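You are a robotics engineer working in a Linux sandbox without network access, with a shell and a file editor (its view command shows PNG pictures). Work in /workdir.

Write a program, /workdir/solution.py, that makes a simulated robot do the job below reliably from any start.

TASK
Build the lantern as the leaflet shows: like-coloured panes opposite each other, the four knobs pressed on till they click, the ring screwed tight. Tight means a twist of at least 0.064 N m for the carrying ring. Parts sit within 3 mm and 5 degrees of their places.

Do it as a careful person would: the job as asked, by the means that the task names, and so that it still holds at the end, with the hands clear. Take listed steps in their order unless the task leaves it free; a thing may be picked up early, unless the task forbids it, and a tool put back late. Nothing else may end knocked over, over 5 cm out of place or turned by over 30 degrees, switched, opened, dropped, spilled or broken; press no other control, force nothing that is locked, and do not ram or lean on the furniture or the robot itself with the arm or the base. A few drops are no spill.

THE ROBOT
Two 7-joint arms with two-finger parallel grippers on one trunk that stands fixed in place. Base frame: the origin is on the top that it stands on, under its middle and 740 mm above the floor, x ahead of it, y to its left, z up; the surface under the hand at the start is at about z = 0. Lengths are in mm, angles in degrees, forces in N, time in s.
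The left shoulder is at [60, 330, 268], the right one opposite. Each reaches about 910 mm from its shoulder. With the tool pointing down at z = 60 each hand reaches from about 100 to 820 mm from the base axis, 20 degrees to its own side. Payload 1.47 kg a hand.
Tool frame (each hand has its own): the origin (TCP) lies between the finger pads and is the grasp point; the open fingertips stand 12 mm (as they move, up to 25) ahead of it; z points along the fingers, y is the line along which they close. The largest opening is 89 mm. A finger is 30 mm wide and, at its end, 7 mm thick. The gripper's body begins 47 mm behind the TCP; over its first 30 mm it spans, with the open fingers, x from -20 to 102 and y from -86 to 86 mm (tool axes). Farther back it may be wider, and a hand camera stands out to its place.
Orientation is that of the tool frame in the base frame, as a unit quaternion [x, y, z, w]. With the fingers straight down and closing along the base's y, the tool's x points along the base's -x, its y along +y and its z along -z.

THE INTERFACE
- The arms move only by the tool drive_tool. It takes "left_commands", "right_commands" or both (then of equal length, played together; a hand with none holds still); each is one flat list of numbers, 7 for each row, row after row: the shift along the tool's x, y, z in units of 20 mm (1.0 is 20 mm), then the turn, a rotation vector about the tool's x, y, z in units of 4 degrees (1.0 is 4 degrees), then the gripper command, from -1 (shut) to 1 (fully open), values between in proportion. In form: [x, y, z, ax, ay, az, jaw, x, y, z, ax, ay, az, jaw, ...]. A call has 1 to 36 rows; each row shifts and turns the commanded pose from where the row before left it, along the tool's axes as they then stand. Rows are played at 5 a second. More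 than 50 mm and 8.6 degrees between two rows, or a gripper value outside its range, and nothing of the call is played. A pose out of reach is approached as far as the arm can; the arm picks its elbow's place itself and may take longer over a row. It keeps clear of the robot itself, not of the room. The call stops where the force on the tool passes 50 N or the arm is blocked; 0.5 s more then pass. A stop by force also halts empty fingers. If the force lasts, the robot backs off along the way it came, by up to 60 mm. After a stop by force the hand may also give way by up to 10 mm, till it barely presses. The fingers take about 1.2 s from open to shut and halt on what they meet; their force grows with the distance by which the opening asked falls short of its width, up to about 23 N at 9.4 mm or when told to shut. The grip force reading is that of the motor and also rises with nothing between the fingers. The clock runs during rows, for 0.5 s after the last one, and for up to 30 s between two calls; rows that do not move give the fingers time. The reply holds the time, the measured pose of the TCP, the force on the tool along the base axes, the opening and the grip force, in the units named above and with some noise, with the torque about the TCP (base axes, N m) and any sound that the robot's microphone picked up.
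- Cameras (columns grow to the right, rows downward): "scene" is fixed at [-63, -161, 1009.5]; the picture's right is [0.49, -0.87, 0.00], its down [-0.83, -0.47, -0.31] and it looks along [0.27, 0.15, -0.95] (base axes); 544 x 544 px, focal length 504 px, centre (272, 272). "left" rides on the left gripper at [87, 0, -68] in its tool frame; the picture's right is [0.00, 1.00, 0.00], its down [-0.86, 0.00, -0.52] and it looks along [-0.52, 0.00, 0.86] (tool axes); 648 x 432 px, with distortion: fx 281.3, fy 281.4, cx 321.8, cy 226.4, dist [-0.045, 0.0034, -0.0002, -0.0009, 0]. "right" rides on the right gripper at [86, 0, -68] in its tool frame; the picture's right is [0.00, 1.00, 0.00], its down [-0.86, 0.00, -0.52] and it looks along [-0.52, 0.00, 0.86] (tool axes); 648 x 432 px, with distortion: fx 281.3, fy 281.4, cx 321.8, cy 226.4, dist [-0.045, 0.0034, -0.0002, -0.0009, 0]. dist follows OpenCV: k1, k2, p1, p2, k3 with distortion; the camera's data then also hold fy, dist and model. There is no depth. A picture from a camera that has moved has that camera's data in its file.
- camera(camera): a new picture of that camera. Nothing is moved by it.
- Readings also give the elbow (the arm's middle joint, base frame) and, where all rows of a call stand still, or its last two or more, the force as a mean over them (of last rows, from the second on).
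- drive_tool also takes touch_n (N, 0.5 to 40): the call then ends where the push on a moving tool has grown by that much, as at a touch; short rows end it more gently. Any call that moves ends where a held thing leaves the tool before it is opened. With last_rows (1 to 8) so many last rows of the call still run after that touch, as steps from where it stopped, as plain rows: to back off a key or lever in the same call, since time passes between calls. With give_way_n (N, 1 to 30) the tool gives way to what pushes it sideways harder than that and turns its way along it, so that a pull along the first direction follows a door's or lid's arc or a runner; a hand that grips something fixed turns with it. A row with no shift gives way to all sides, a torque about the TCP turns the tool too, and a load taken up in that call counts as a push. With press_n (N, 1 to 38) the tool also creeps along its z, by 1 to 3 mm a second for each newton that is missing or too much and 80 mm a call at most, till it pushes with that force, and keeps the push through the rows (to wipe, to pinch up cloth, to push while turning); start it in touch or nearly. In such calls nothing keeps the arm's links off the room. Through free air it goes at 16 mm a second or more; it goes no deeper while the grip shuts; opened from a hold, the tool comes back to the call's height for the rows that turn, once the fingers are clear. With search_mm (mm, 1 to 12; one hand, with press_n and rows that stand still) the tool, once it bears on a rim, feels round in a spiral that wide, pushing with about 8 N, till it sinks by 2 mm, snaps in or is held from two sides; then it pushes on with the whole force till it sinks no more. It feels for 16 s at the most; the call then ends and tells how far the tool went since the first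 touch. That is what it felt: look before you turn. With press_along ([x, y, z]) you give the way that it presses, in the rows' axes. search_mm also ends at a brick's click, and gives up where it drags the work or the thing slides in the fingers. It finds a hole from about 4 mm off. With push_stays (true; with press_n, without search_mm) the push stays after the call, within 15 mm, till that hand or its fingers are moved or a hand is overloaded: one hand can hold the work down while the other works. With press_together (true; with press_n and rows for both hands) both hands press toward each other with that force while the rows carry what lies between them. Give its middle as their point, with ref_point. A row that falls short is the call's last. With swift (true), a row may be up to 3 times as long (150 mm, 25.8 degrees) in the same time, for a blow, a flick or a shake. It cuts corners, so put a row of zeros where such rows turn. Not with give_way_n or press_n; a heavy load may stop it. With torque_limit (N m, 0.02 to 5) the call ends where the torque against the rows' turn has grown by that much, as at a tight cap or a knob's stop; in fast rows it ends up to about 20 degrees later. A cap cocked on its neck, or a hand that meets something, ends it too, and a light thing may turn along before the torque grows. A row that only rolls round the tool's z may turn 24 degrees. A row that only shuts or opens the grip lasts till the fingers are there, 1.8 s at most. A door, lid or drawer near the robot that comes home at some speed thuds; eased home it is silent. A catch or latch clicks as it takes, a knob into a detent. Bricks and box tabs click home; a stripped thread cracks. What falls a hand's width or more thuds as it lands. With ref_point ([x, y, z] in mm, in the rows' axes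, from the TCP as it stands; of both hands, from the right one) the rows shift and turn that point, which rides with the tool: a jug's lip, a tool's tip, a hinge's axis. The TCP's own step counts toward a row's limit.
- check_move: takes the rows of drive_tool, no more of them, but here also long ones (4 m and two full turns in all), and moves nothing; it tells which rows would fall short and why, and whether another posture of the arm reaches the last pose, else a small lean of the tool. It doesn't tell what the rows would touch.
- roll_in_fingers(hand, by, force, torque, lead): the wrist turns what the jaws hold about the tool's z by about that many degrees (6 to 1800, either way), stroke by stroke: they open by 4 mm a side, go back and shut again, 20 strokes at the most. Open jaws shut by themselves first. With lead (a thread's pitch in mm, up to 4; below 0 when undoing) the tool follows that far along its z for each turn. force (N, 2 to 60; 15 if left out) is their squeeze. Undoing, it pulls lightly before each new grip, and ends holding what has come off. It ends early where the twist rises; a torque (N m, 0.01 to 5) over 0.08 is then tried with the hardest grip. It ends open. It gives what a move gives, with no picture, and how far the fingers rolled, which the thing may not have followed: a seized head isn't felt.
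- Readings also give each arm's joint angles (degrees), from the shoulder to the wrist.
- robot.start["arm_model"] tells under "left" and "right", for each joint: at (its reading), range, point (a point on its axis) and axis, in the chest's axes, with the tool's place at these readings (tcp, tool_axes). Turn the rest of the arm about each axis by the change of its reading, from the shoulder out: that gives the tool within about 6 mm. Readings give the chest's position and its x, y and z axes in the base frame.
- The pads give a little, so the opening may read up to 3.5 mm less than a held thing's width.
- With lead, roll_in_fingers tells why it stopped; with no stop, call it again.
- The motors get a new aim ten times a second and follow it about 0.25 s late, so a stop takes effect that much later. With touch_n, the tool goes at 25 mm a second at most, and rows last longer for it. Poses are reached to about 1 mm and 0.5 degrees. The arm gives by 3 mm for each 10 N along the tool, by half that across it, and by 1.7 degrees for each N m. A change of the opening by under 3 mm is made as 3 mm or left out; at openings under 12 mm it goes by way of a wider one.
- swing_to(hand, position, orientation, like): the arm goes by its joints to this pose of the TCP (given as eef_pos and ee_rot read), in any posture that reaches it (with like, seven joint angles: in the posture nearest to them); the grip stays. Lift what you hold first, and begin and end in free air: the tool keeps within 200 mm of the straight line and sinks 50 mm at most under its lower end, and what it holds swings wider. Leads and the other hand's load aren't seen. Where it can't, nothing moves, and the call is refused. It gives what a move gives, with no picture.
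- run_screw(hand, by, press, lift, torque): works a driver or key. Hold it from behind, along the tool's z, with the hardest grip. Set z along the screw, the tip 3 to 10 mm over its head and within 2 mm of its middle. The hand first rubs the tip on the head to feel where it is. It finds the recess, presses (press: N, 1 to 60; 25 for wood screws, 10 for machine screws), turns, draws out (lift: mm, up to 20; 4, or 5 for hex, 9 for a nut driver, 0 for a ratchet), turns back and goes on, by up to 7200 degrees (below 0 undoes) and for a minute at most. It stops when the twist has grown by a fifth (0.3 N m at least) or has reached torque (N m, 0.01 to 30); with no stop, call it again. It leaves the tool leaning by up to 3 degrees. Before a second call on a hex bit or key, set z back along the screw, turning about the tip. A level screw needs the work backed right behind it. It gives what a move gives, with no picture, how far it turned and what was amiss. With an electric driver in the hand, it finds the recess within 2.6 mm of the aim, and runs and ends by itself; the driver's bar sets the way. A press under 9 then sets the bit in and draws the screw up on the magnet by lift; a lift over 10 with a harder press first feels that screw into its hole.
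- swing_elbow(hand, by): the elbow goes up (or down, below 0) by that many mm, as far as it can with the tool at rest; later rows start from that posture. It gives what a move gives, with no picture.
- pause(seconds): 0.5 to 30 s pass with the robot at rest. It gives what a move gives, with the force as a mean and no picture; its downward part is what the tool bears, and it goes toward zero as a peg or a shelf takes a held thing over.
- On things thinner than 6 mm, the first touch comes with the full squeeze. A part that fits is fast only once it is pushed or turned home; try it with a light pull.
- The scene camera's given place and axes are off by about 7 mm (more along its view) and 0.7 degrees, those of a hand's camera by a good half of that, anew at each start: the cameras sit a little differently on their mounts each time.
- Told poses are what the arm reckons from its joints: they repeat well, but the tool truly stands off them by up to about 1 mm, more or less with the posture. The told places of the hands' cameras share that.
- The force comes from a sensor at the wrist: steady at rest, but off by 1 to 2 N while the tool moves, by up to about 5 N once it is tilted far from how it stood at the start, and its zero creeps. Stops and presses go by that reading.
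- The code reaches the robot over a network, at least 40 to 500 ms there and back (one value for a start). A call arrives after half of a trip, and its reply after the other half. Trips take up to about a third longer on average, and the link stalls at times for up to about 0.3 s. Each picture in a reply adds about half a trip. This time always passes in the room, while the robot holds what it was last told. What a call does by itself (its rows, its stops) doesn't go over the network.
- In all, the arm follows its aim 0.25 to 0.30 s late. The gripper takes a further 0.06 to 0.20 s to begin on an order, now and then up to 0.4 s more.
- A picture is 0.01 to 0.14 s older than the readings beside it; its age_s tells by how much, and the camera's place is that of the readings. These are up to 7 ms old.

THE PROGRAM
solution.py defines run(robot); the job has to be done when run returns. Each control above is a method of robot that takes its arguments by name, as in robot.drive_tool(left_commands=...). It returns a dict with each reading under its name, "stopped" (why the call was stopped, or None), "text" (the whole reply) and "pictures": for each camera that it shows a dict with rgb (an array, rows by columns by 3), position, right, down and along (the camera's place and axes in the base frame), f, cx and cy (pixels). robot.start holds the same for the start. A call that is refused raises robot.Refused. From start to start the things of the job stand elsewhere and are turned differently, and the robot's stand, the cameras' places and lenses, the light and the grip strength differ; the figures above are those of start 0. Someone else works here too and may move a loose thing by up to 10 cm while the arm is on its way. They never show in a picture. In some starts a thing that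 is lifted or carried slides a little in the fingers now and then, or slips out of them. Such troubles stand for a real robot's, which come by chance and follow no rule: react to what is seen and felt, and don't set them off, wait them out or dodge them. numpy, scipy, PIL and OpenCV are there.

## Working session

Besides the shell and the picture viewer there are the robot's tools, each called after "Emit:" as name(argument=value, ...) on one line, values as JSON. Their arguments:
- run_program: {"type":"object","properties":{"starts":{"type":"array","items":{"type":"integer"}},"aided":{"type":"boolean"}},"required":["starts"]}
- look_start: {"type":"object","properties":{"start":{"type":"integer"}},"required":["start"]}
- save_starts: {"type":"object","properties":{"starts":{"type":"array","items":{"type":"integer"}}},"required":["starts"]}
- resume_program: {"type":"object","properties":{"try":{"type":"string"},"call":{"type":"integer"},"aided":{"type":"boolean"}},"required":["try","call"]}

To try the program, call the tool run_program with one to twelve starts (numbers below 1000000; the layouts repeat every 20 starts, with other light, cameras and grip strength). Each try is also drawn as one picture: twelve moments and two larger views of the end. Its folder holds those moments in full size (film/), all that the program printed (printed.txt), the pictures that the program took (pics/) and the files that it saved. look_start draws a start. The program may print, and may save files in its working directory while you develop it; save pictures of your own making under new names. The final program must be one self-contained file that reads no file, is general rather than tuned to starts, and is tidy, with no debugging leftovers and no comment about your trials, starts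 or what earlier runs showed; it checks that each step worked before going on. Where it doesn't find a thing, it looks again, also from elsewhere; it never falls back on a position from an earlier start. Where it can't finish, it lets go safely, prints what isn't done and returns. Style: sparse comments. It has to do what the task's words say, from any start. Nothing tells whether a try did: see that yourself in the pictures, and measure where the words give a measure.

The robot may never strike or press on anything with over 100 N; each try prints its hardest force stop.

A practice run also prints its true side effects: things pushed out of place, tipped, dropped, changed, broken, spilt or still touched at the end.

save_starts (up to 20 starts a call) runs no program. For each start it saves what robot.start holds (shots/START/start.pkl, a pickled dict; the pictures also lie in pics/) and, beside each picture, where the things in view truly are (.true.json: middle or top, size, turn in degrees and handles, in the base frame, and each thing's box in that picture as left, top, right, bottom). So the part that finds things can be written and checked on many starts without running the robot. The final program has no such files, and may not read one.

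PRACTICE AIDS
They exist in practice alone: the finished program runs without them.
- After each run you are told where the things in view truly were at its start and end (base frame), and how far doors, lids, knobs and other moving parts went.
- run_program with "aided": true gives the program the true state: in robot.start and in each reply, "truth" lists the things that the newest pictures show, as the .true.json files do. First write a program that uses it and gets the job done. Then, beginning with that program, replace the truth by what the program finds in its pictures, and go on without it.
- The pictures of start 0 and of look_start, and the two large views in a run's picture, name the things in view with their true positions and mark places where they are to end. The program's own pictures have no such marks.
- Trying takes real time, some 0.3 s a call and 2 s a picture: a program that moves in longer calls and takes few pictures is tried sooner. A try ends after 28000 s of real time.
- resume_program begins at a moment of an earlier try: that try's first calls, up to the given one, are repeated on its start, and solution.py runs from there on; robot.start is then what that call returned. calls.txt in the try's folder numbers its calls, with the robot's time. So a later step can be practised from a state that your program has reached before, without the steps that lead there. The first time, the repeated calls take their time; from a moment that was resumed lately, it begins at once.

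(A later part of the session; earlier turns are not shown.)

```bash
cd /workdir; cat src/p1* src/p2* 
```

```text
"""Builds the jali lantern: plinth, burner, posts, panes, roof, knobs and carrying ring.

Lengths are in mm and angles in degrees. A pose is a 4 x 4 matrix; a part's own frame has its
origin in the middle of its underside and z along its axis.
"""
from collections import namedtuple
from contextlib import suppress
from copy import copy
from functools import lru_cache
from itertools import chain, islice, product

import cv2
import numpy as np
from scipy.optimize import minimize
from scipy.spatial.transform import Rotation

UP = np.array([0.0, 0.0, 1.0])
CORNERS = list(product((1, -1), (-1, 1)))


class Failed(Exception):
    """A step did not work."""


# ---------------------------------------------------------------- geometry

def shift(x=0.0, y=0.0, z=0.0):
    pose = np.eye(4)
    pose[:3, 3] = x, y, z
    return pose


def turn(x=0.0, y=0.0, z=0.0):
    pose = np.eye(4)
    pose[:3, :3] = cv2.Rodrigues(np.radians(np.array([x, y, z], float)))[0]
    return pose


def flat(x, y, z, yaw):
    return shift(x, y, z) @ turn(z=yaw)


def nudged(pose, step):
    return pose @ shift(*step[:3]) @ turn(*step[3:6])


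def moved(pose, points):
    return np.asarray(points, float) @ pose[:3, :3].T + pose[:3, 3]


def inverse(pose):
    return np.linalg.inv(pose)


def length(vector):
    return np.linalg.norm(vector, axis=-1)


def heading(vector):
    return np.degrees(np.arctan2(vector[1], vector[0]))


def tilt(pose):
    return np.degrees(np.arccos(np.clip(pose[2, 2], -1, 1)))


def apart(a, b):
    return length(a[:3, 3] - b[:3, 3])


def rotation_between(a, b):
    return np.degrees(Rotation.from_matrix(a[:3, :3].T @ b[:3, :3]).as_rotvec())


def between(a, b, share):
    pose = a @ turn(*(rotation_between(a, b) * share))
    pose[:3, 3] += (b[:3, 3] - a[:3, 3]) * share
    return pose


def raised(pose, height):
    return shift(z=height) @ pose


def along(a, b, step):
    count = max(apart(a, b), 2.5 * length(rotation_between(a, b))) // step
    return [between(a, b, share) for share in np.linspace(0, 1, int(count) + 2)]


def grid(*axes):
    return np.stack(np.meshgrid(*axes, indexing='ij'), -1).reshape(-1, len(axes))


def span(low, high, step):
    return np.linspace(low, high, int(np.ceil(abs(high - low) / step)) + 1)


def circle(radius, z, count=16):
    angle = np.arange(count) * 2 * np.pi / count
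    return np.c_[radius * np.cos(angle), radius * np.sin(angle), np.full(count, z)]


class Box:
    """A box in a frame, its upright edges rounded; a cylinder when fully rounded."""

    def __init__(self, pose, x, y, z, rounding=0.0):
        limits = np.array([x, y, z], float)
        self.pose = pose @ shift(*limits.mean(1))
        self.half = np.abs(limits[:, 1] - limits[:, 0]) / 2
        self.rounding = rounding

    def distance(self, points):
        out = np.abs((points - self.pose[:3, 3]) @ self.pose[:3, :3]) - self.half
        x, y, z = out[..., 0] + self.rounding, out[..., 1] + self.rounding, out[..., 2]
        side = np.hypot(x.clip(0), y.clip(0)) + np.maximum(x, y).clip(None, 0) - self.rounding
        return np.hypot(side.clip(0), z.clip(0)) + np.maximum(side, z).clip(None, 0)

    def hides(self, origin, rays, margin, reach=np.inf):
        start = (origin - self.pose[:3, 3]) @ self.pose[:3, :3]
        rate = 1 / (rays @ self.pose[:3, :3] + 1e-9)
        middle, half = -start * rate, (self.half + margin) * np.abs(rate)
        return (middle + half).min(-1).clip(None, reach) > (middle - half).max(-1).clip(0)


def block(pose, half, low, high):
    return Box(pose, (-half, half), (-half, half), (low, high))


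def cylinder(pose, radius, low, high):
    return Box(pose, (-radius, radius), (-radius, radius), (low, high), radius)


# ---------------------------------------------------------------- the gripper

DOWN = turn(y=180)
CAMERA = shift(86.5, 0, -68) @ turn(y=-31.18) @ turn(z=90)


def fingertip(opening):
    """How far the fingertips stand ahead of the TCP."""
    return np.sqrt(55 ** 2 - (opening / 2 - 8.93) ** 2) - 30


def gripper_boxes(tool, opening):
    """The fingertips and fingers first, then the linkage, body, camera and wrist."""
    end, half, boxes = fingertip(opening), opening / 2, []
    for x, width, z in ((15.5, 7, (end - 10, end)), (16, 14, (end - 40, end - 10)), (12, 30, (end - 62, end - 34))):
        boxes += [Box(tool, (-x, x), (side * half, side * (half + width)), z) for side in (1, -1)]
    reach = 54 + 0.36 * opening
    return boxes + [Box(tool, (-9, 9), (-reach, reach), (-72, -38)), Box(tool, (-24, 32), (-53, 53), (-160, -47)),
                    Box(tool, (-57, -24), (-30, 30), (-120, -83)), Box(tool, (32, 105), (-20, 20), (-100, -53)),
                    cylinder(tool, 40, -215, -110)]


@lru_cache(None)
def gripper_cloud(opening):
    """Points on the gripper's skin in the tool frame, and the room that each should keep."""
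    points, room = [], []
    for index, box in enumerate(gripper_boxes(np.eye(4), opening)):
        step, margin = ((3.5, 0), (6, 1), (10, 3), (14, 7))[min(index // 2, 3)]
        cloud = moved(box.pose, grid(*[span(-half, half, step) for half in box.half]))
        cloud = cloud[np.abs(box.distance(cloud)) < step / 4]
        points.append(cloud)
        room.append(np.full(len(cloud), margin))
    return np.vstack(points), np.concatenate(room)


def clearance(points, room, boxes, most=40.0):
    """By how much the points stay clear of the boxes beyond the room they should keep."""
    low, high = (points - np.c_[room]).min(0), (points + np.c_[room]).max(0)
    for box in boxes:
        extent = np.abs(box.pose[:3, :3]) @ box.half + most
        if (box.pose[:3, 3] + extent > low).all() and (box.pose[:3, 3] - extent < high).all():
            most = min(most, (box.distance(points) - room).min())
    return most


# ---------------------------------------------------------------- the arms

class Arm:
    """The kinematics of one arm, for many postures at once."""

    def __init__(self, model, chest):
        self.home, self.limits = np.array(model['at']), np.array(model['range'])
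        self.points = np.array(model['point']) + chest
        self.axes = np.array(model['axis']) / length(model['axis'])[:, None]
        self.tool = shift(*(model['tcp'] + chest))
        self.tool[:3, :3] = Rotation.from_matrix(np.array(model['tool_axes']).T).as_matrix()

    def forward(self, joints):
        """The tool's poses, and a point on each joint's axis with that axis."""
        joints = np.atleast_2d(joints)
        poses, points, axes = np.tile(np.eye(4), (len(joints), 1, 1)), [], []
        for point, axis, angles in zip(self.points, self.axes, np.radians(joints - self.home).T):
            points.append(poses[:, :3, :3] @ point + poses[:, :3, 3])
            axes.append(poses[:, :3, :3] @ axis)
            cross, angles = np.cross(np.eye(3), axis), angles[:, None, None]
            poses[:, :3, :3] = poses[:, :3, :3] @ (np.eye(3) + np.sin(angles) * cross + (1 - np.cos(angles)) * cross @ cross)
            poses[:, :3, 3] = points[-1] - poses[:, :3, :3] @ point
        return poses @ self.tool, np.stack(points, 1), np.stack(axes, 1)

    def strain(self, joints):
        """How awkward a posture is, and the slope of that."""
        low = np.maximum(0, self.limits[:, 0] + 25 - joints)
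        high = np.maximum(0, joints - self.limits[:, 1] + 25)
        weights = np.array([0, 0.3, 1, 0, 0.1, 0, 0])
        return (weights * joints ** 2 + 8 * low ** 2 + 8 * high ** 2).sum(-1) / 1e3, weights * joints + 8 * (high - low)

    def solve(self, pose, seeds, rounds=40):
        joints = np.array(np.atleast_2d(seeds), float)
        for left in range(rounds, 0, -1):
            poses, points, axes = self.forward(joints)
            twist = Rotation.from_matrix(pose[:3, :3] @ poses[:, :3, :3].transpose(0, 2, 1)).as_rotvec()
            error = np.c_[pose[:3, 3] - poses[:, :3, 3], 200 * twist]
            slopes = np.concatenate([np.cross(axes, poses[:, None, :3, 3] - points), 200 * axes], 2)
            undo = slopes @ np.linalg.inv(slopes.transpose(0, 2, 1) @ slopes + 50 * np.eye(6))
            change = np.degrees(undo @ error[..., None])
            if left > 6:
                ease = -0.25 * self.strain(joints)[1][..., None]
                change += np.clip(ease - undo @ slopes.transpose(0, 2, 1) @ ease, -60, 60)
            change = change[..., 0] * np.minimum(1, 20 / np.abs(change).max(1).clip(1e-9))
            joints = np.clip(joints + change, self.limits[:, 0] + 3, self.limits[:, 1] - 3)
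        return joints[length(error) < 1]

    def postures(self, pose):
        """The distinct postures that reach a pose, the easiest first."""
        swivel = heading(pose[:3, 3] - 215 * pose[:3, 2] - self.points[0]) * self.axes[0, 2]
        wrists = ((0, 50), (0, -30), (90, 60), (-90, 60), (150, 60), (-150, 60))
        joints = self.solve(pose, [(swivel, 0, 0, 120, *wrist, roll) for wrist in wrists for roll in (-120, 0, 120)])
        found = []
        for posture in joints[np.argsort(self.strain(joints)[0])]:
            if all(np.abs(posture - other).max() > 25 for other in found):
                found.append(posture)
        return found

    def spine(self, joints):
        """Points along the upper arm and along the forearm and wrist."""
        points = self.forward(joints)[1][0]
        share = np.linspace(0, 1, 9)[:, None]
        return points[1] + share * (points[3] - points[1]), np.vstack([points[3] + share * (points[5] - points[3]), points[6]])


class Hand:
    """One hand: its readings, the pose it was last told and what it holds."""

    def __init__(self, robot, name):
        self.robot, self.name = robot, name
        self.side = 1 if name == 'left' else -1
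        self.arm = Arm(robot.start['arm_model'][name], np.array(robot.start['chest position']))
        self.base = self.arm.points[0]
        self.lens = Lens()
        self.part = self.held = self.bound_for = None
        self.way_out, self.known_postures, self.parked, self.heard = [], {}, False, ''
        self.read(robot.start)
        self.aim = self.pose
        self.jaw = float(np.clip((self.opening - 43.9) / 44.9, -1, 1))

    def read(self, reply):
        self.pose = shift(*reply[self.name + '_eef_pos'])
        self.pose[:3, :3] = Rotation.from_quat(reply[self.name + '_ee_rot']).as_matrix()
        self.joints = np.array(reply[self.name + '_joint angles'])
        self.opening = reply[self.name + '_opening']
        self.force = np.array(reply[self.name + '_wrist_force'])
        self.torque = np.array(reply[self.name + '_ft_torque'])
        self.stopped = reply.get('stopped')
        self.heard += ' '.join(line for line in reply.get('text', '').splitlines() if line.startswith('heard'))
        self.reply = reply  #D

    def postures(self, pose):
        """Postures for this pose or one very like it."""
        key = tuple(np.round(np.r_[pose[:3, 3] / 14, pose[:3, :3].ravel() * 14]))
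        if key not in self.known_postures:
            self.known_postures[key] = self.arm.postures(pose)
        return self.known_postures[key]

    @property
    def roll(self):
        """The last joint's angle, counted about the tool's z."""
        return self.joints[6] * np.sign(self.arm.axes[6] @ self.arm.tool[:3, 2])

    def effort(self, joints):
        return np.abs(joints - self.joints).max() / 100 + 1.5 * self.parked

    def rows(self, start, end, step, twist):
        change = rotation_between(start, end)
        count = int(np.ceil(max(1, apart(start, end) / step, length(change) / twist)))
        move = (end[:3, 3] - start[:3, 3]) / count / 20
        return [[*(move @ between(start, end, i / count)[:3, :3]), *(change / count / 4), self.jaw] for i in range(count)]

    def still(self, count):
        return [[0] * 6 + [self.jaw]] * count

    def drive(self, rows, **options):
        for first in range(0, len(rows), 36):
            commands = {self.name + '_commands': [float(value) for row in rows[first:first + 36] for value in row]}
            self.read(self.robot.drive_tool(**commands, **options))
            note(self, options)  #D
            if self.stopped:
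                self.aim = self.pose
                break
        self.check_load()

    def check_load(self):
        part = self.part
        if part and (self.opening < 1.2 or 'held thing left' in (self.stopped or '')):
            self.read(self.robot.pause(seconds=2))
            if self.opening < 1.2:
                part.lose(self.pose @ self.held)
                self.part = None
            raise Failed(f'the {part.kind.name} slipped')

    def go(self, pose, step=30, twist=8, wait=0, **options):
        rows = self.rows(self.aim, pose, step, twist) + self.still(wait)
        self.aim = pose
        self.drive(rows, **options)

    def can_go(self, *poses):
        rows = [row for a, b in zip((self.aim,) + poses, poses) for row in self.rows(a, b, 120, 30)]
        reply = self.robot.check_move(**{self.name + '_commands': [float(value) for row in rows for value in row]})
        log('   check', reply['text']) if 'fall short' in reply['text'] else None  #D
        return self.name + ' hand would fall short' not in reply

    def grip(self, width):
        self.jaw = float(np.clip((width - 43.9) / 44.9, -1, 1)) if width else -1.0
        self.drive(self.still(1))

    def open(self, width):
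        if abs(self.opening - width) > 2:
            self.grip(width)

    def swing(self, pose, joints):
        try:
            self.read(self.robot.swing_to(hand=self.name, position=pose[:3, 3].tolist(), like=joints.tolist(),
                                          orientation=Rotation.from_matrix(pose[:3, :3]).as_quat().tolist()))
        except self.robot.Refused as error:
            log('   refused', joints.round(), error)  #D
            return False
        self.aim = self.pose if self.stopped else pose
        note(self, {'swing': joints.round().tolist()})  #D
        self.check_load()
        return not self.stopped

    def look(self, tag=''):
        """A picture; the hand must be at rest and touch nothing."""
        reply = self.robot.camera(camera=self.name)
        view = View(reply['pictures'][self.name], self.lens, self.pose[:3, 3], self.opening)
        self.aim = view.tool
        keep(self, reply, view, tag)  #D
        return view
```

```bash
cd /workdir; cat src/p3* src/p4* 
```

```text
# ---------------------------------------------------------------- pictures

class Lens:
    """Corrections to the told place of a hand's camera."""

    def __init__(self):
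        self.fix = np.zeros(6)
        self.offsets = []
        self.felt = np.array([-0.38, -0.25, 4.1])


def ramp(value, low, high):
    return np.clip((value - low) / (high - low), 0, 1)


class View:
    """One picture of a hand's camera."""

    def __init__(self, picture, lens, tcp, opening):
        self.rgb = picture['rgb']  #D
        self.image = cv2.GaussianBlur(picture['rgb'].astype(np.float32), (0, 0), 0.6)
        self.focal = np.array([picture['f'], picture.get('fy', picture['f'])], float)
        self.centre = np.array([picture['cx'], picture['cy']], float)
        self.dist = np.array(picture.get('dist', np.zeros(5)), float)
        told = shift(*picture['position'])
        axes = np.array([picture['right'], picture['down'], picture['along']]).T
        told[:3, :3] = Rotation.from_matrix(axes).as_matrix()
        self.told = told @ inverse(CAMERA)
        self.lens, self.opening = lens, opening
        lens.offsets.append(self.told[:3, 3] - tcp)
        self.classify()
        self.place()

    def place(self, fix=None):
        fix = self.lens.fix if fix is None else fix
        self.tool = shift(*-np.median(self.lens.offsets, 0)) @ self.told
        pose = nudged(self.tool @ shift(*CAMERA[:3, 3]), fix)
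        self.origin, self.axes = pose[:3, 3], pose[:3, :3] @ CAMERA[:3, :3]
        return self

    def classify(self):
        """Maps of the materials, with the felt's colour as the white balance."""
        levels = np.log(self.image + 4)
        tone = np.dstack([levels[..., 0] - levels[..., 1], levels[..., 2] - levels[..., 1], levels[..., 1]])
        green = (tone[..., 0] < -0.22) & (tone[..., 1] > -0.45) & (tone[..., 2] > 3.2)
        if green.mean() > 0.08:
            self.lens.felt = np.median(tone[green], 0)
        red, blue, light = np.moveaxis(tone - self.lens.felt, 2, 0)
        ground = green | (np.abs(red - 0.58) < 0.05) & (np.abs(blue - 0.05) < 0.05)
        if ground.mean() > 0.03:
            light = light - np.median(light[ground])
        felt, copper = ramp(red, 0.3, 0.16), ramp(red, 0.75, 0.9)
        grey = ramp(blue, 0.1, 0.2) * ramp(self.image[..., 1], 225, 190)
        gold = 0.6 * np.clip((0.63 - red - blue) / 0.21, -1, 1.3) + 0.4 * np.clip(light / 0.8, -0.3, 2)
        gold = np.maximum(gold, ramp(self.image[..., 1], 190, 225)) * (1 - felt) * (1 - copper) * (1 - grey)
        maps = {'felt': 2 * felt - 1, 'dark': 2 * ramp(light, -0.35, -0.75) - 1, 'red': red,
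                'white': 2 * ramp(np.abs(red - 0.38) + np.abs(blue - 0.26), 0.2, 0.1) * ramp(light, 0.1, 0.4) - 1,
                'gold': gold * ramp(light, -0.9, -0.3), 'copper': (2 * copper - 1) * ramp(light, -1.6, -1.0)}
        for outline in cv2.findContours((maps['copper'] > 0.3).astype(np.uint8), cv2.RETR_EXTERNAL, cv2.CHAIN_APPROX_SIMPLE)[0]:
            cv2.drawContours(maps['copper'], [outline], -1, 1, cv2.FILLED)
        maps['brass'] = 2 * ramp(maps['gold'], 0.2, 0.7) - 1
        self.maps = {name: values.astype(np.float32) for name, values in maps.items()}

    def project(self, points):
        seen = (points - self.origin) @ self.axes
        plane = seen[..., :2] / seen[..., 2:].clip(1)
        x, y = plane[..., :1], plane[..., 1:]
        r = (x * x + y * y).clip(0, 4)
        k1, k2, p1, p2, k3 = self.dist
        skew = np.concatenate([2 * p1 * x * y + p2 * (r + 2 * x * x), p1 * (r + 2 * y * y) + 2 * p2 * x * y], -1)
        return (plane * (1 + r * (k1 + r * (k2 + r * k3))) + skew) * self.focal + self.centre

    def rays(self, pixels):
        plane = ((np.asarray(pixels, float) - self.centre) / self.focal).reshape(-1, 1, 2)
        plane = cv2.undistortPoints(plane, np.eye(3), self.dist).reshape(-1, 2)
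        return np.c_[plane, np.ones(len(plane))] @ self.axes.T

    def on_level(self, pixels, z):
        rays = self.rays(pixels)
        return self.origin + rays * (z - self.origin[2]) / rays[:, 2:].clip(None, -1e-3)

    def inside(self, pixels, margin=4):
        return ((pixels > margin) & (pixels < np.array(self.image.shape[1::-1]) - margin - 1)).all(-1)

    def sample(self, image, pixels):
        pixels = np.atleast_3d(pixels if pixels.ndim == 3 else pixels[None]).clip(-9, 9999).astype(np.float32)
        return cv2.remap(image, pixels, None, cv2.INTER_LINEAR)

    def shows(self, points, boxes):
        """Which of the points lie in the picture and behind neither the fingers nor a box."""
        shown = self.inside(self.project(points), 8) & ((points - self.origin) @ self.axes[:, 2] > 30)
        for box in list(boxes) + self.fingers():
            shown &= ~box.hides(self.origin, points - self.origin, 0, 0.97)
        return shown

    def fingers(self):
        return gripper_boxes(self.tool, self.opening)[:6]

    def hidden(self, boxes, margin):
        """Which pixels show one of the boxes."""
        rows, columns = self.image.shape[:2]
        rays = self.rays(grid(np.arange(0.5, rows, 2), np.arange(0.5, columns, 2))[:, ::-1])
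        rays /= length(rays)[:, None]
        mask = np.zeros(len(rays), np.uint8)
        for box in boxes:
            towards = box.pose[:3, 3] - self.origin
            near = (rays @ towards) ** 2 > towards @ towards - length(box.half + margin) ** 2
            mask[near] |= box.hides(self.origin, rays[near], margin)
        return cv2.resize(mask.reshape(-1, (columns + 1) // 2), (columns, rows), interpolation=cv2.INTER_NEAREST) > 0


# ---------------------------------------------------------------- fitting edges

def line(a, b, step=1.5, gap=0.0):
    """Points on an edge: each row holds a place and the edge's direction."""
    a, b = np.array(a, float), np.array(b, float)
    way = (b - a) / length(b - a)
    places = a + span(gap, length(b - a) - gap, step)[:, None] * way
    return np.c_[places, np.tile(way, (len(places), 1))]


def rectangle(x, y, z, step, gap=1.5):
    corners = [(x[0], y[0], z), (x[1], y[0], z), (x[1], y[1], z), (x[0], y[1], z)]
    return np.vstack([line(a, b, step, gap) for a, b in zip(corners, corners[1:] + corners[:1])])


def rim(radius, z, count, x=0.0, y=0.0):
    around = circle(1, 0, count)
    return np.c_[around * radius + (x, y, z), np.cross(UP, around)]


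def placed(pose, edges):
    return np.c_[moved(pose, edges[:, :3]), edges[:, 3:] @ pose[:3, :3].T]


def finger_edges(opening):
    end, edges = fingertip(opening), []
    for side in (1, -1):
        inner, outer = side * (opening / 2 + 0.12), side * (opening / 2 + 6.97)
        edges += [line((15.07, inner + 2.9 * side, end - 1.73), (15.07, outer - side, end - 1.73), 0.6),
                  line((16, outer, end - 4), (16, outer, end - 11)),
                  line((11, inner, end - 1.41), (-10, inner, end - 1.41), 2.4),
                  line((-14.71, inner, end - 6), (-14.71, inner, end - 30), 2.7)]
    return np.vstack(edges)


def normals(view, edges):
    pixels = view.project(edges[:, :3])
    way = view.project(edges[:, :3] + 0.2 * edges[:, 3:]) - pixels
    return pixels, way[:, ::-1] * (1, -1) / (length(way)[:, None] + 1e-9)


def find_edges(view, edges, reach):
    """The strongest step within reach of each edge point: its pixel, normal and weight."""
    pixels, across = normals(view, edges)
    steps = np.arange(-reach - 1, reach + 1.01, 0.5)
    profile = view.sample(view.image, pixels[:, None] + steps[None, :, None] * across[:, None])
    slope, steps = length(profile[:, 2:] - profile[:, :-2]), steps[1:-1]
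    best = np.argmax((slope * np.exp(-0.5 * (steps / reach) ** 2))[:, 1:-1], 1) + 1
    a, b, c = (slope[np.arange(len(best)), best + k] for k in (-1, 0, 1))
    offset = steps[best] + 0.5 * np.clip(0.5 * (a - c) / np.minimum(a - 2 * b + c, -1e-3), -1, 1)
    good = view.inside(pixels, reach + 2) & (b > 5) & (b >= a) & (b >= c)
    return pixels + offset[:, None] * across, across, good * np.minimum(1, b / 15)


def fit_edges(views, model, guess, spread, reaches=(5, 3, 2, 2)):
    """Fits model(parameters, view) to the pictures; also gives the share of its edges that is matched."""
    values, prior = np.array(guess, float), 1 / np.array(spread, float) ** 2
    for reach in reaches:
        found = [find_edges(view, model(values, view), reach) for view in views]
        trust = np.concatenate([weight for _, _, weight in found])

        def errors(trial):
            places = [view.project(model(trial, view)[:, :3]) for view in views]
            return np.concatenate([((at - seen) * across).sum(1) for at, (seen, across, _) in zip(places, found)])

        error = errors(values)
        slopes = np.array([errors(values + step) - error for step in np.eye(len(values)) * 0.01]) / 0.01
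        change = np.zeros(len(values))
        for _ in range(6):
            weighted = slopes * trust / (1 + ((error + change @ slopes) * 4 / reach) ** 2)
            change = -np.linalg.solve(weighted @ slopes.T + np.diag(prior), weighted @ error + (values - guess) * prior)
        values = values + change
    return values, np.mean((np.abs(errors(values)) < 0.8) & (trust > 0.3))


def fit_pose(views, edges, pose, spread, reaches=(5, 3, 2, 2)):
    step, matched = fit_edges(views, lambda step, view: placed(nudged(pose, step), edges), np.zeros(6), spread, reaches)
    return nudged(pose, step), matched


def best_offset(views, edges, offsets):
    """The offset that lays the edges on the strongest steps of the pictures."""
    score = 0
    for view in views:
        across = normals(view, edges)[1]
        pixels = view.project(edges[None, :, :3] + offsets[:, None])
        slope = length(view.sample(view.image, pixels + across) - view.sample(view.image, pixels - across))
        score = score + (np.minimum(slope, 40) * view.inside(pixels)).sum(1)
    return offsets[np.argmax(score)]


def seek_pose(view, edges, pose, reach, spread, boxes=(), reaches=(4, 3, 2, 2)):
    """Fits the edges that the picture can show, after a search so far along each of the pose's axes."""
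    edges = edges[view.shows(moved(pose, edges[:, :3]), boxes)]
    if len(edges) < 20:
        return pose, 0.0
    offsets = grid(*[span(-size, size, 0.6) for size in reach])
    pose = shift(*best_offset([view], placed(pose, edges), offsets @ pose[:3, :3].T)) @ pose
    return fit_pose([view], edges, pose, spread, reaches)


def seek_bowl(view, pose, reach, leans):
    """Fits the burner's rim and as much of its floor as shows through the rim, from several starting leans."""
    floor, fits = rim(14.85, 17, 70), []
    for x, y in leans:
        start = pose @ shift(z=28) @ turn(x, y) @ shift(z=-28)
        eye = moved(inverse(start), view.origin)
        crossing = floor[:, :2] + (eye[:2] - floor[:, :2]) * 15 / (eye[2] - 17)
        edges = np.vstack([rim(20.85, 32, 30), rim(19.35, 32, 30), floor[length(crossing) < 18]])
        fits.append(seek_pose(view, edges, start, reach, [2, 2, 2, 4, 4, 0.01], reaches=(3, 2, 1.5, 1.5)))
    return max(fits, key=lambda fit: fit[1])


PLINTH_HEIGHT = 38
PLINTH_EDGES = np.vstack([rectangle((-56.05, 56.05), (-56.05, 56.05), PLINTH_HEIGHT, 4)] + [
    rectangle((43 * i - 5.25, 43 * i + 5.25), (43 * j - 5.25, 43 * j + 5.25), PLINTH_HEIGHT, 1.5) for i, j in CORNERS])
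ROOF_EDGES = np.vstack([rectangle((-56, 56), (-56, 56), 3, 4)] + [rim(3.9, 3, 14, 43 * i, 43 * j) for i, j in CORNERS])
POST_TOP_EDGES = np.vstack([rectangle((3.5 * i, 6.1 * i), (3.5 * j, 6.1 * j), 110, 0.7, 0.6) for i, j in CORNERS])
# Posts and panes are seen from their +x side.
POST_EDGES = np.vstack([POST_TOP_EDGES] + [edge for y in (1, -1) for edge in (
    line((7, 7 * y, 40), (7, 7 * y, 75), 5), line((7, 2.6 * y, 106.5), (7, 6.4 * y, 106.5), 0.4),
    line((7, 7 * y, 106.5), (6.1, 6.1 * y, 110), 0.7, 0.5), line((7, 2 * y, 106.5), (6.1, 3.5 * y, 110), 0.7, 0.5))])
PANE_TOP_EDGES = np.vstack([line((-37, y, 93), (37, y, 93), 5) for y in (1.5, -1.5)]
                           + [line((x, -0.6, 93), (x, 0.6, 93), 0.15) for x in (39, -39)])
PANE_EDGES = np.vstack([PANE_TOP_EDGES, line((39, -0.6, 0), (39, 0.6, 0), 0.15)]
                       + [line((39, y, 3), (39, y, 90), 6) for y in (1.5, -1.5)])


def calibrate_on_fingers(lens, views):
    """Finds where the camera sits on its mount from the fingers' outline."""
    offsets = grid(*[span(-12, 12, 1)] * 3)
    score = 0
    for view in views:
        edges = placed(view.place(np.zeros(6)).tool, finger_edges(view.opening))
        across = normals(view, edges)[1] * 2
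        pixels = view.project(edges[None, :, :3] - (offsets @ view.tool[:3, :3].T)[:, None])
        step = length(view.sample(view.image, pixels + across) - view.sample(view.image, pixels - across))
        score = score + np.minimum(step, 30).sum(1)

    def model(fix, view):
        return placed(view.place(fix).tool, finger_edges(view.opening))

    fits = []
    for _ in range(4):
        best = offsets[np.argmax(score)]
        score[length(offsets - best) < 4] = 0
        fits.append(fit_edges(views, model, [*best, 0, 0, 0], [5] * 3 + [0.5] * 3, (4, 3, 2, 2)))
    lens.fix, matched = max(fits, key=lambda fit: fit[1])
    for view in views:
        view.place()
    return matched


def calibrate_on_plinth(lens, views, plinth):
    """Refines the camera's place and the plinth's pose together."""
    def model(values, view):
        view.place(values[6:])
        fingers = placed(view.tool, finger_edges(view.opening))
        return np.vstack([placed(nudged(plinth, values), PLINTH_EDGES), fingers])

    values, matched = fit_edges(views, model, [0] * 6 + list(lens.fix), [5, 5, 3, 1, 1, 3] + [3] * 3 + [1] * 3)
    lens.fix = values[6:]
    for view in views:
        view.place()
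    return nudged(plinth, values), matched


# ---------------------------------------------------------------- loose parts and their outlines

def lathe(profile):
    return [np.vstack([circle(r0, z0), circle(r1, z1)]) for (z0, r0), (z1, r1) in zip(profile, profile[1:])]


def brick(x, y, low, high):
    return grid((-x, x), (-y, y), (low, high))


def hoop(radius, tube, height):
    ball = np.vstack([circle(tube, 0, 8), circle(tube, 0, 8)[:, [0, 2, 1]], circle(tube, 0, 8)[:, [2, 0, 1]]])
    knots = circle(radius, 0, 12)[:, [0, 2, 1]] + (0, 0, height)
    return [np.vstack([a + ball, b + ball]) for a, b in zip(knots, np.roll(knots, 1, 0))]


class Kind:
    """A sort of part.

    pieces: convex pieces of its outline; solids: (half x, half y, low, high, round) for keeping clear;
    lying: the tilt of its axis and the height of its middle where it lies flat;
    period: the turn about its axis after which it looks the same.
    """

    def __init__(self, name, material, pieces, solids, lying, period):
        self.name, self.material, self.solids, self.lying, self.period = name, material, solids, lying, period
        self.symmetric = period < 90
        self.points = np.vstack(pieces)
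        self.cuts = np.cumsum([0] + [len(piece) for piece in pieces])
        self.half = np.ptp(self.points, axis=0) / 2
        self.middle = np.array([0, 0, self.half[2]])
        self.cloud = np.vstack([self.points] + [grid(span(-x, x, 14), span(-y, y, 14), span(low, high, 14))
                                                for x, y, low, high, rounded in solids if not rounded and x > 6])

    def pose(self, middle, direction, slope, roll=90):
        return flat(*middle, direction) @ turn(y=slope) @ turn(z=roll) @ shift(*-self.middle)


KNOB = Kind('knob', 'brass', lathe([(0, 7), (3, 7), (5.5, 5.6), (9, 8), (17, 8), (22, 4.2), (26, 0.8)]),
            [(8, 8, 0, 20, True), (5, 5, 20, 26, True)], (87, 8), 20)
RING = Kind('ring', 'brass', lathe([(0, 9.5), (8, 9.3), (13, 7), (16, 4)]) + hoop(15, 3.1, 30),
            [(9.5, 9.5, 0, 16, True), (18, 3, 21, 39, False), (13, 3, 15, 48, False)], (99, 6.3), 180)
BURNER = Kind('burner', 'copper',
              lathe([(32, 2), (30, 21), (20, 20.3), (14.5, 17.8), (11, 14), (8.5, 11), (5, 15), (0, 14.7)]),
              [(16, 16, 0, 12, True), (21, 21, 12, 32, True)], (76, 18.5), 20)
POST = Kind('post', 'brass', [brick(5, 5, 0, 16), brick(7, 7, 16, 110)] + lathe([(110, 3), (124, 1.5)]),
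            [(5, 5, 0, 16, False), (7, 7, 16, 110, False), (3, 3, 110, 124, True)], (90, 7), 90)
PANE = Kind('pane', 'brass', [brick(39, 1.5, 0, 93)], [(39, 1.5, 0, 93, False)], (90, 1.5), 180)
ROOF = Kind('roof', 'brass', [brick(56, 56, 0, 3)] + lathe([(3, 34), (18, 32), (38, 11), (54, 12), (65, 2.5)]),
            [(56, 56, 0, 3, False), (34, 34, 3, 26, True), (25, 25, 26, 37, True), (12, 12, 37, 54, True),
             (2.5, 2.5, 54, 65, True)], (0, 32.5), 90)
PLINTH = Kind('plinth', 'brass', [brick(64, 64, 0, 24), brick(56, 56, 24, 38)] + lathe([(38, 21), (43, 21)]),
              [(64, 64, 0, 24, False), (56, 56, 24, 38, False), (21, 21, 38, 43, True)], (0, 21.5), 90)
LANTERN = Kind('lantern', 'brass', [brick(64, 64, 0, 197)],
               [(64, 64, 0, 24, False), (56, 56, 24, 162, False), (25, 25, 162, 197, True)], (0, 98), 90)
SMALL = (KNOB, RING, BURNER)


class Part:
    """state is one of racked, loose, held, fitted and lost."""

    def __init__(self, kind, pose, score=0.0, state='loose'):
        self.kind, self.pose, self.score, self.state = kind, pose, score, state
        self.home = pose
        self.leaning = self.inspected = self.handy = self.sought = self.red = False

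    def lose(self, near):
        self.pose, self.state = near, 'lost'
        self.leaning = self.inspected = self.handy = self.sought = False

    @property
    def upright(self):
        return tilt(self.pose) < (40 if self.kind is BURNER else 12)

    @property
    def middle(self):
        return moved(self.pose, self.kind.middle)

    def boxes(self):
        return [Box(self.pose, (-x, x), (-y, y), (low, high), x * rounded) for x, y, low, high, rounded in self.kind.solids]


class Patch:
    """An enlarged cut of a material map, on which outlines are drawn and scored."""
    ZOOM = 3

    def __init__(self, view, kind, middle, values, room=16):
        self.view, self.kind = view, kind
        scale = view.focal[0] / max(30, (middle - view.origin) @ view.axes[:, 2])
        self.area = (self.ZOOM * scale) ** -2
        size = int(min(200, (length(kind.half) + room) * scale))
        self.corner = np.round(view.project(middle)) - size
        warp = np.c_[np.eye(2) / self.ZOOM, self.corner]
        self.values = cv2.warpAffine(values, warp, (2 * size * self.ZOOM,) * 2,
                                     flags=cv2.INTER_LINEAR | cv2.WARP_INVERSE_MAP)

    def outline(self, pose):
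        pixels = (self.view.project(moved(pose, self.kind.points)) - self.corner) * self.ZOOM
        pixels = (pixels.clip(-2000, 2000) * 16).astype(np.int32)
        mask = np.zeros(self.values.shape, np.uint8)
        # A standing burner's wall mirrors the ground: only its top counts.
        cuts = self.kind.cuts[:2] if self.kind is BURNER and pose[2, 2] > 0.95 else self.kind.cuts
        for first, last in zip(cuts, cuts[1:]):
            cv2.fillConvexPoly(mask, cv2.convexHull(pixels[first:last]), 1, cv2.LINE_8, 4)
        return mask

    def score(self, pose):
        mask = self.outline(pose)
        return cv2.mean(self.values, mask)[0] * cv2.countNonZero(mask) * self.area

    def slide(self, pose):
        """The pose shifted, on its level, to where its outline fits best."""
        mask = self.outline(pose)
        x, y, width, height = cv2.boundingRect(mask)
        if not width:
            return pose, 0.0
        match = cv2.matchTemplate(self.values[::2, ::2].copy(),
                                  mask[y:y + height:2, x:x + width:2].astype(np.float32), cv2.TM_CCORR)
        _, best, _, at = cv2.minMaxLoc(match)
        middle = moved(pose, self.kind.middle)
        pixel = self.view.project(middle) + (2 * np.array(at) - (x, y)) / self.ZOOM
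        return shift(*(self.view.on_level(pixel, middle[2])[0] - middle)) @ pose, 4 * best * self.area

    def fill(self, pose):
        """How wholly the outline is filled with the material where it can be seen, up to 1."""
        mask = self.outline(pose)
        return cv2.mean(self.values, mask)[0] / max(0.35, cv2.mean(np.abs(self.values), mask)[0])

    def contrast(self, pose):
        """How much more of the material lies inside the outline than around it, from 0 to 2."""
        mask = self.outline(pose)
        width = 2 * int(3 / np.sqrt(self.area)) + 1
        around = cv2.dilate(mask, np.ones((width, width), np.uint8)) - mask
        return cv2.mean(self.values, mask)[0] - cv2.mean(self.values, around)[0]


def fit_outline(patches, posed, count, stiffness=0.0):
    """The pose posed(step) whose outline fits best; a unit step should move it by about a millimetre."""
    def misfit(step):
        return np.sum(stiffness * step ** 2) - np.mean([patch.score(posed(step)) for patch in patches])

    best = np.zeros(count)
    for size in (2.0, 0.8):
        simplex = best + np.vstack([np.zeros(count), np.eye(count) * size])
        found = minimize(misfit, best, method='Nelder-Mead',
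                         options={'initial_simplex': simplex, 'xatol': size / 10, 'fatol': 1, 'maxfev': 40 * count})
        best = found.x
    return Part(patches[0].kind, posed(best), -found.fun)


def refine(patches, pose, free):
    """Fits the outline: on its level only, or free in all directions."""
    kind = patches[0].kind
    middle = moved(pose, kind.middle)
    swing = np.degrees(1 / kind.half[2])
    level_axis = turn(z=heading(pose[:3, 2]))[:3, 1]

    def posed(step):
        x, y, yaw, z, lean, roll = np.r_[step, np.zeros(6 - len(step))]
        about = flat(x, y, z, yaw * swing) @ turn(*level_axis * lean * swing)
        return shift(*middle) @ about @ shift(*-middle) @ pose @ turn(z=6 * roll)

    return fit_outline(patches, posed, (5 if kind.symmetric else 6) if free else 3)


def guesses(patch, place, level, leaning):
    """Poses of a part near a place, the best fitting first: lying or standing, or else leaning on something."""
    kind = patch.kind
    slope, height = kind.lying
    if not leaning:
        rests = [(slope, 0, height, 360), (0, 0, kind.half[2], kind.period)] + [(134, 0, 10.5, 360)] * (kind is KNOB)
    elif kind.symmetric:
        rests = [(slope + lean, 0, height + 2, 360) for lean in (22, -22)]
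    else:
        rests = [(slope + lean, roll, height + 7, 360) for lean, roll in ((20, -30), (20, 30), (10, -55), (10, 55), (-20, 0))]
    poses = [kind.pose((*place[:2], level + height), direction, slope, 90 + roll)
             for slope, roll, height, most in rests for direction in range(0, most, 20)]
    return sorted((Part(kind, *patch.slide(pose)) for pose in poses), key=lambda part: -part.score)
```

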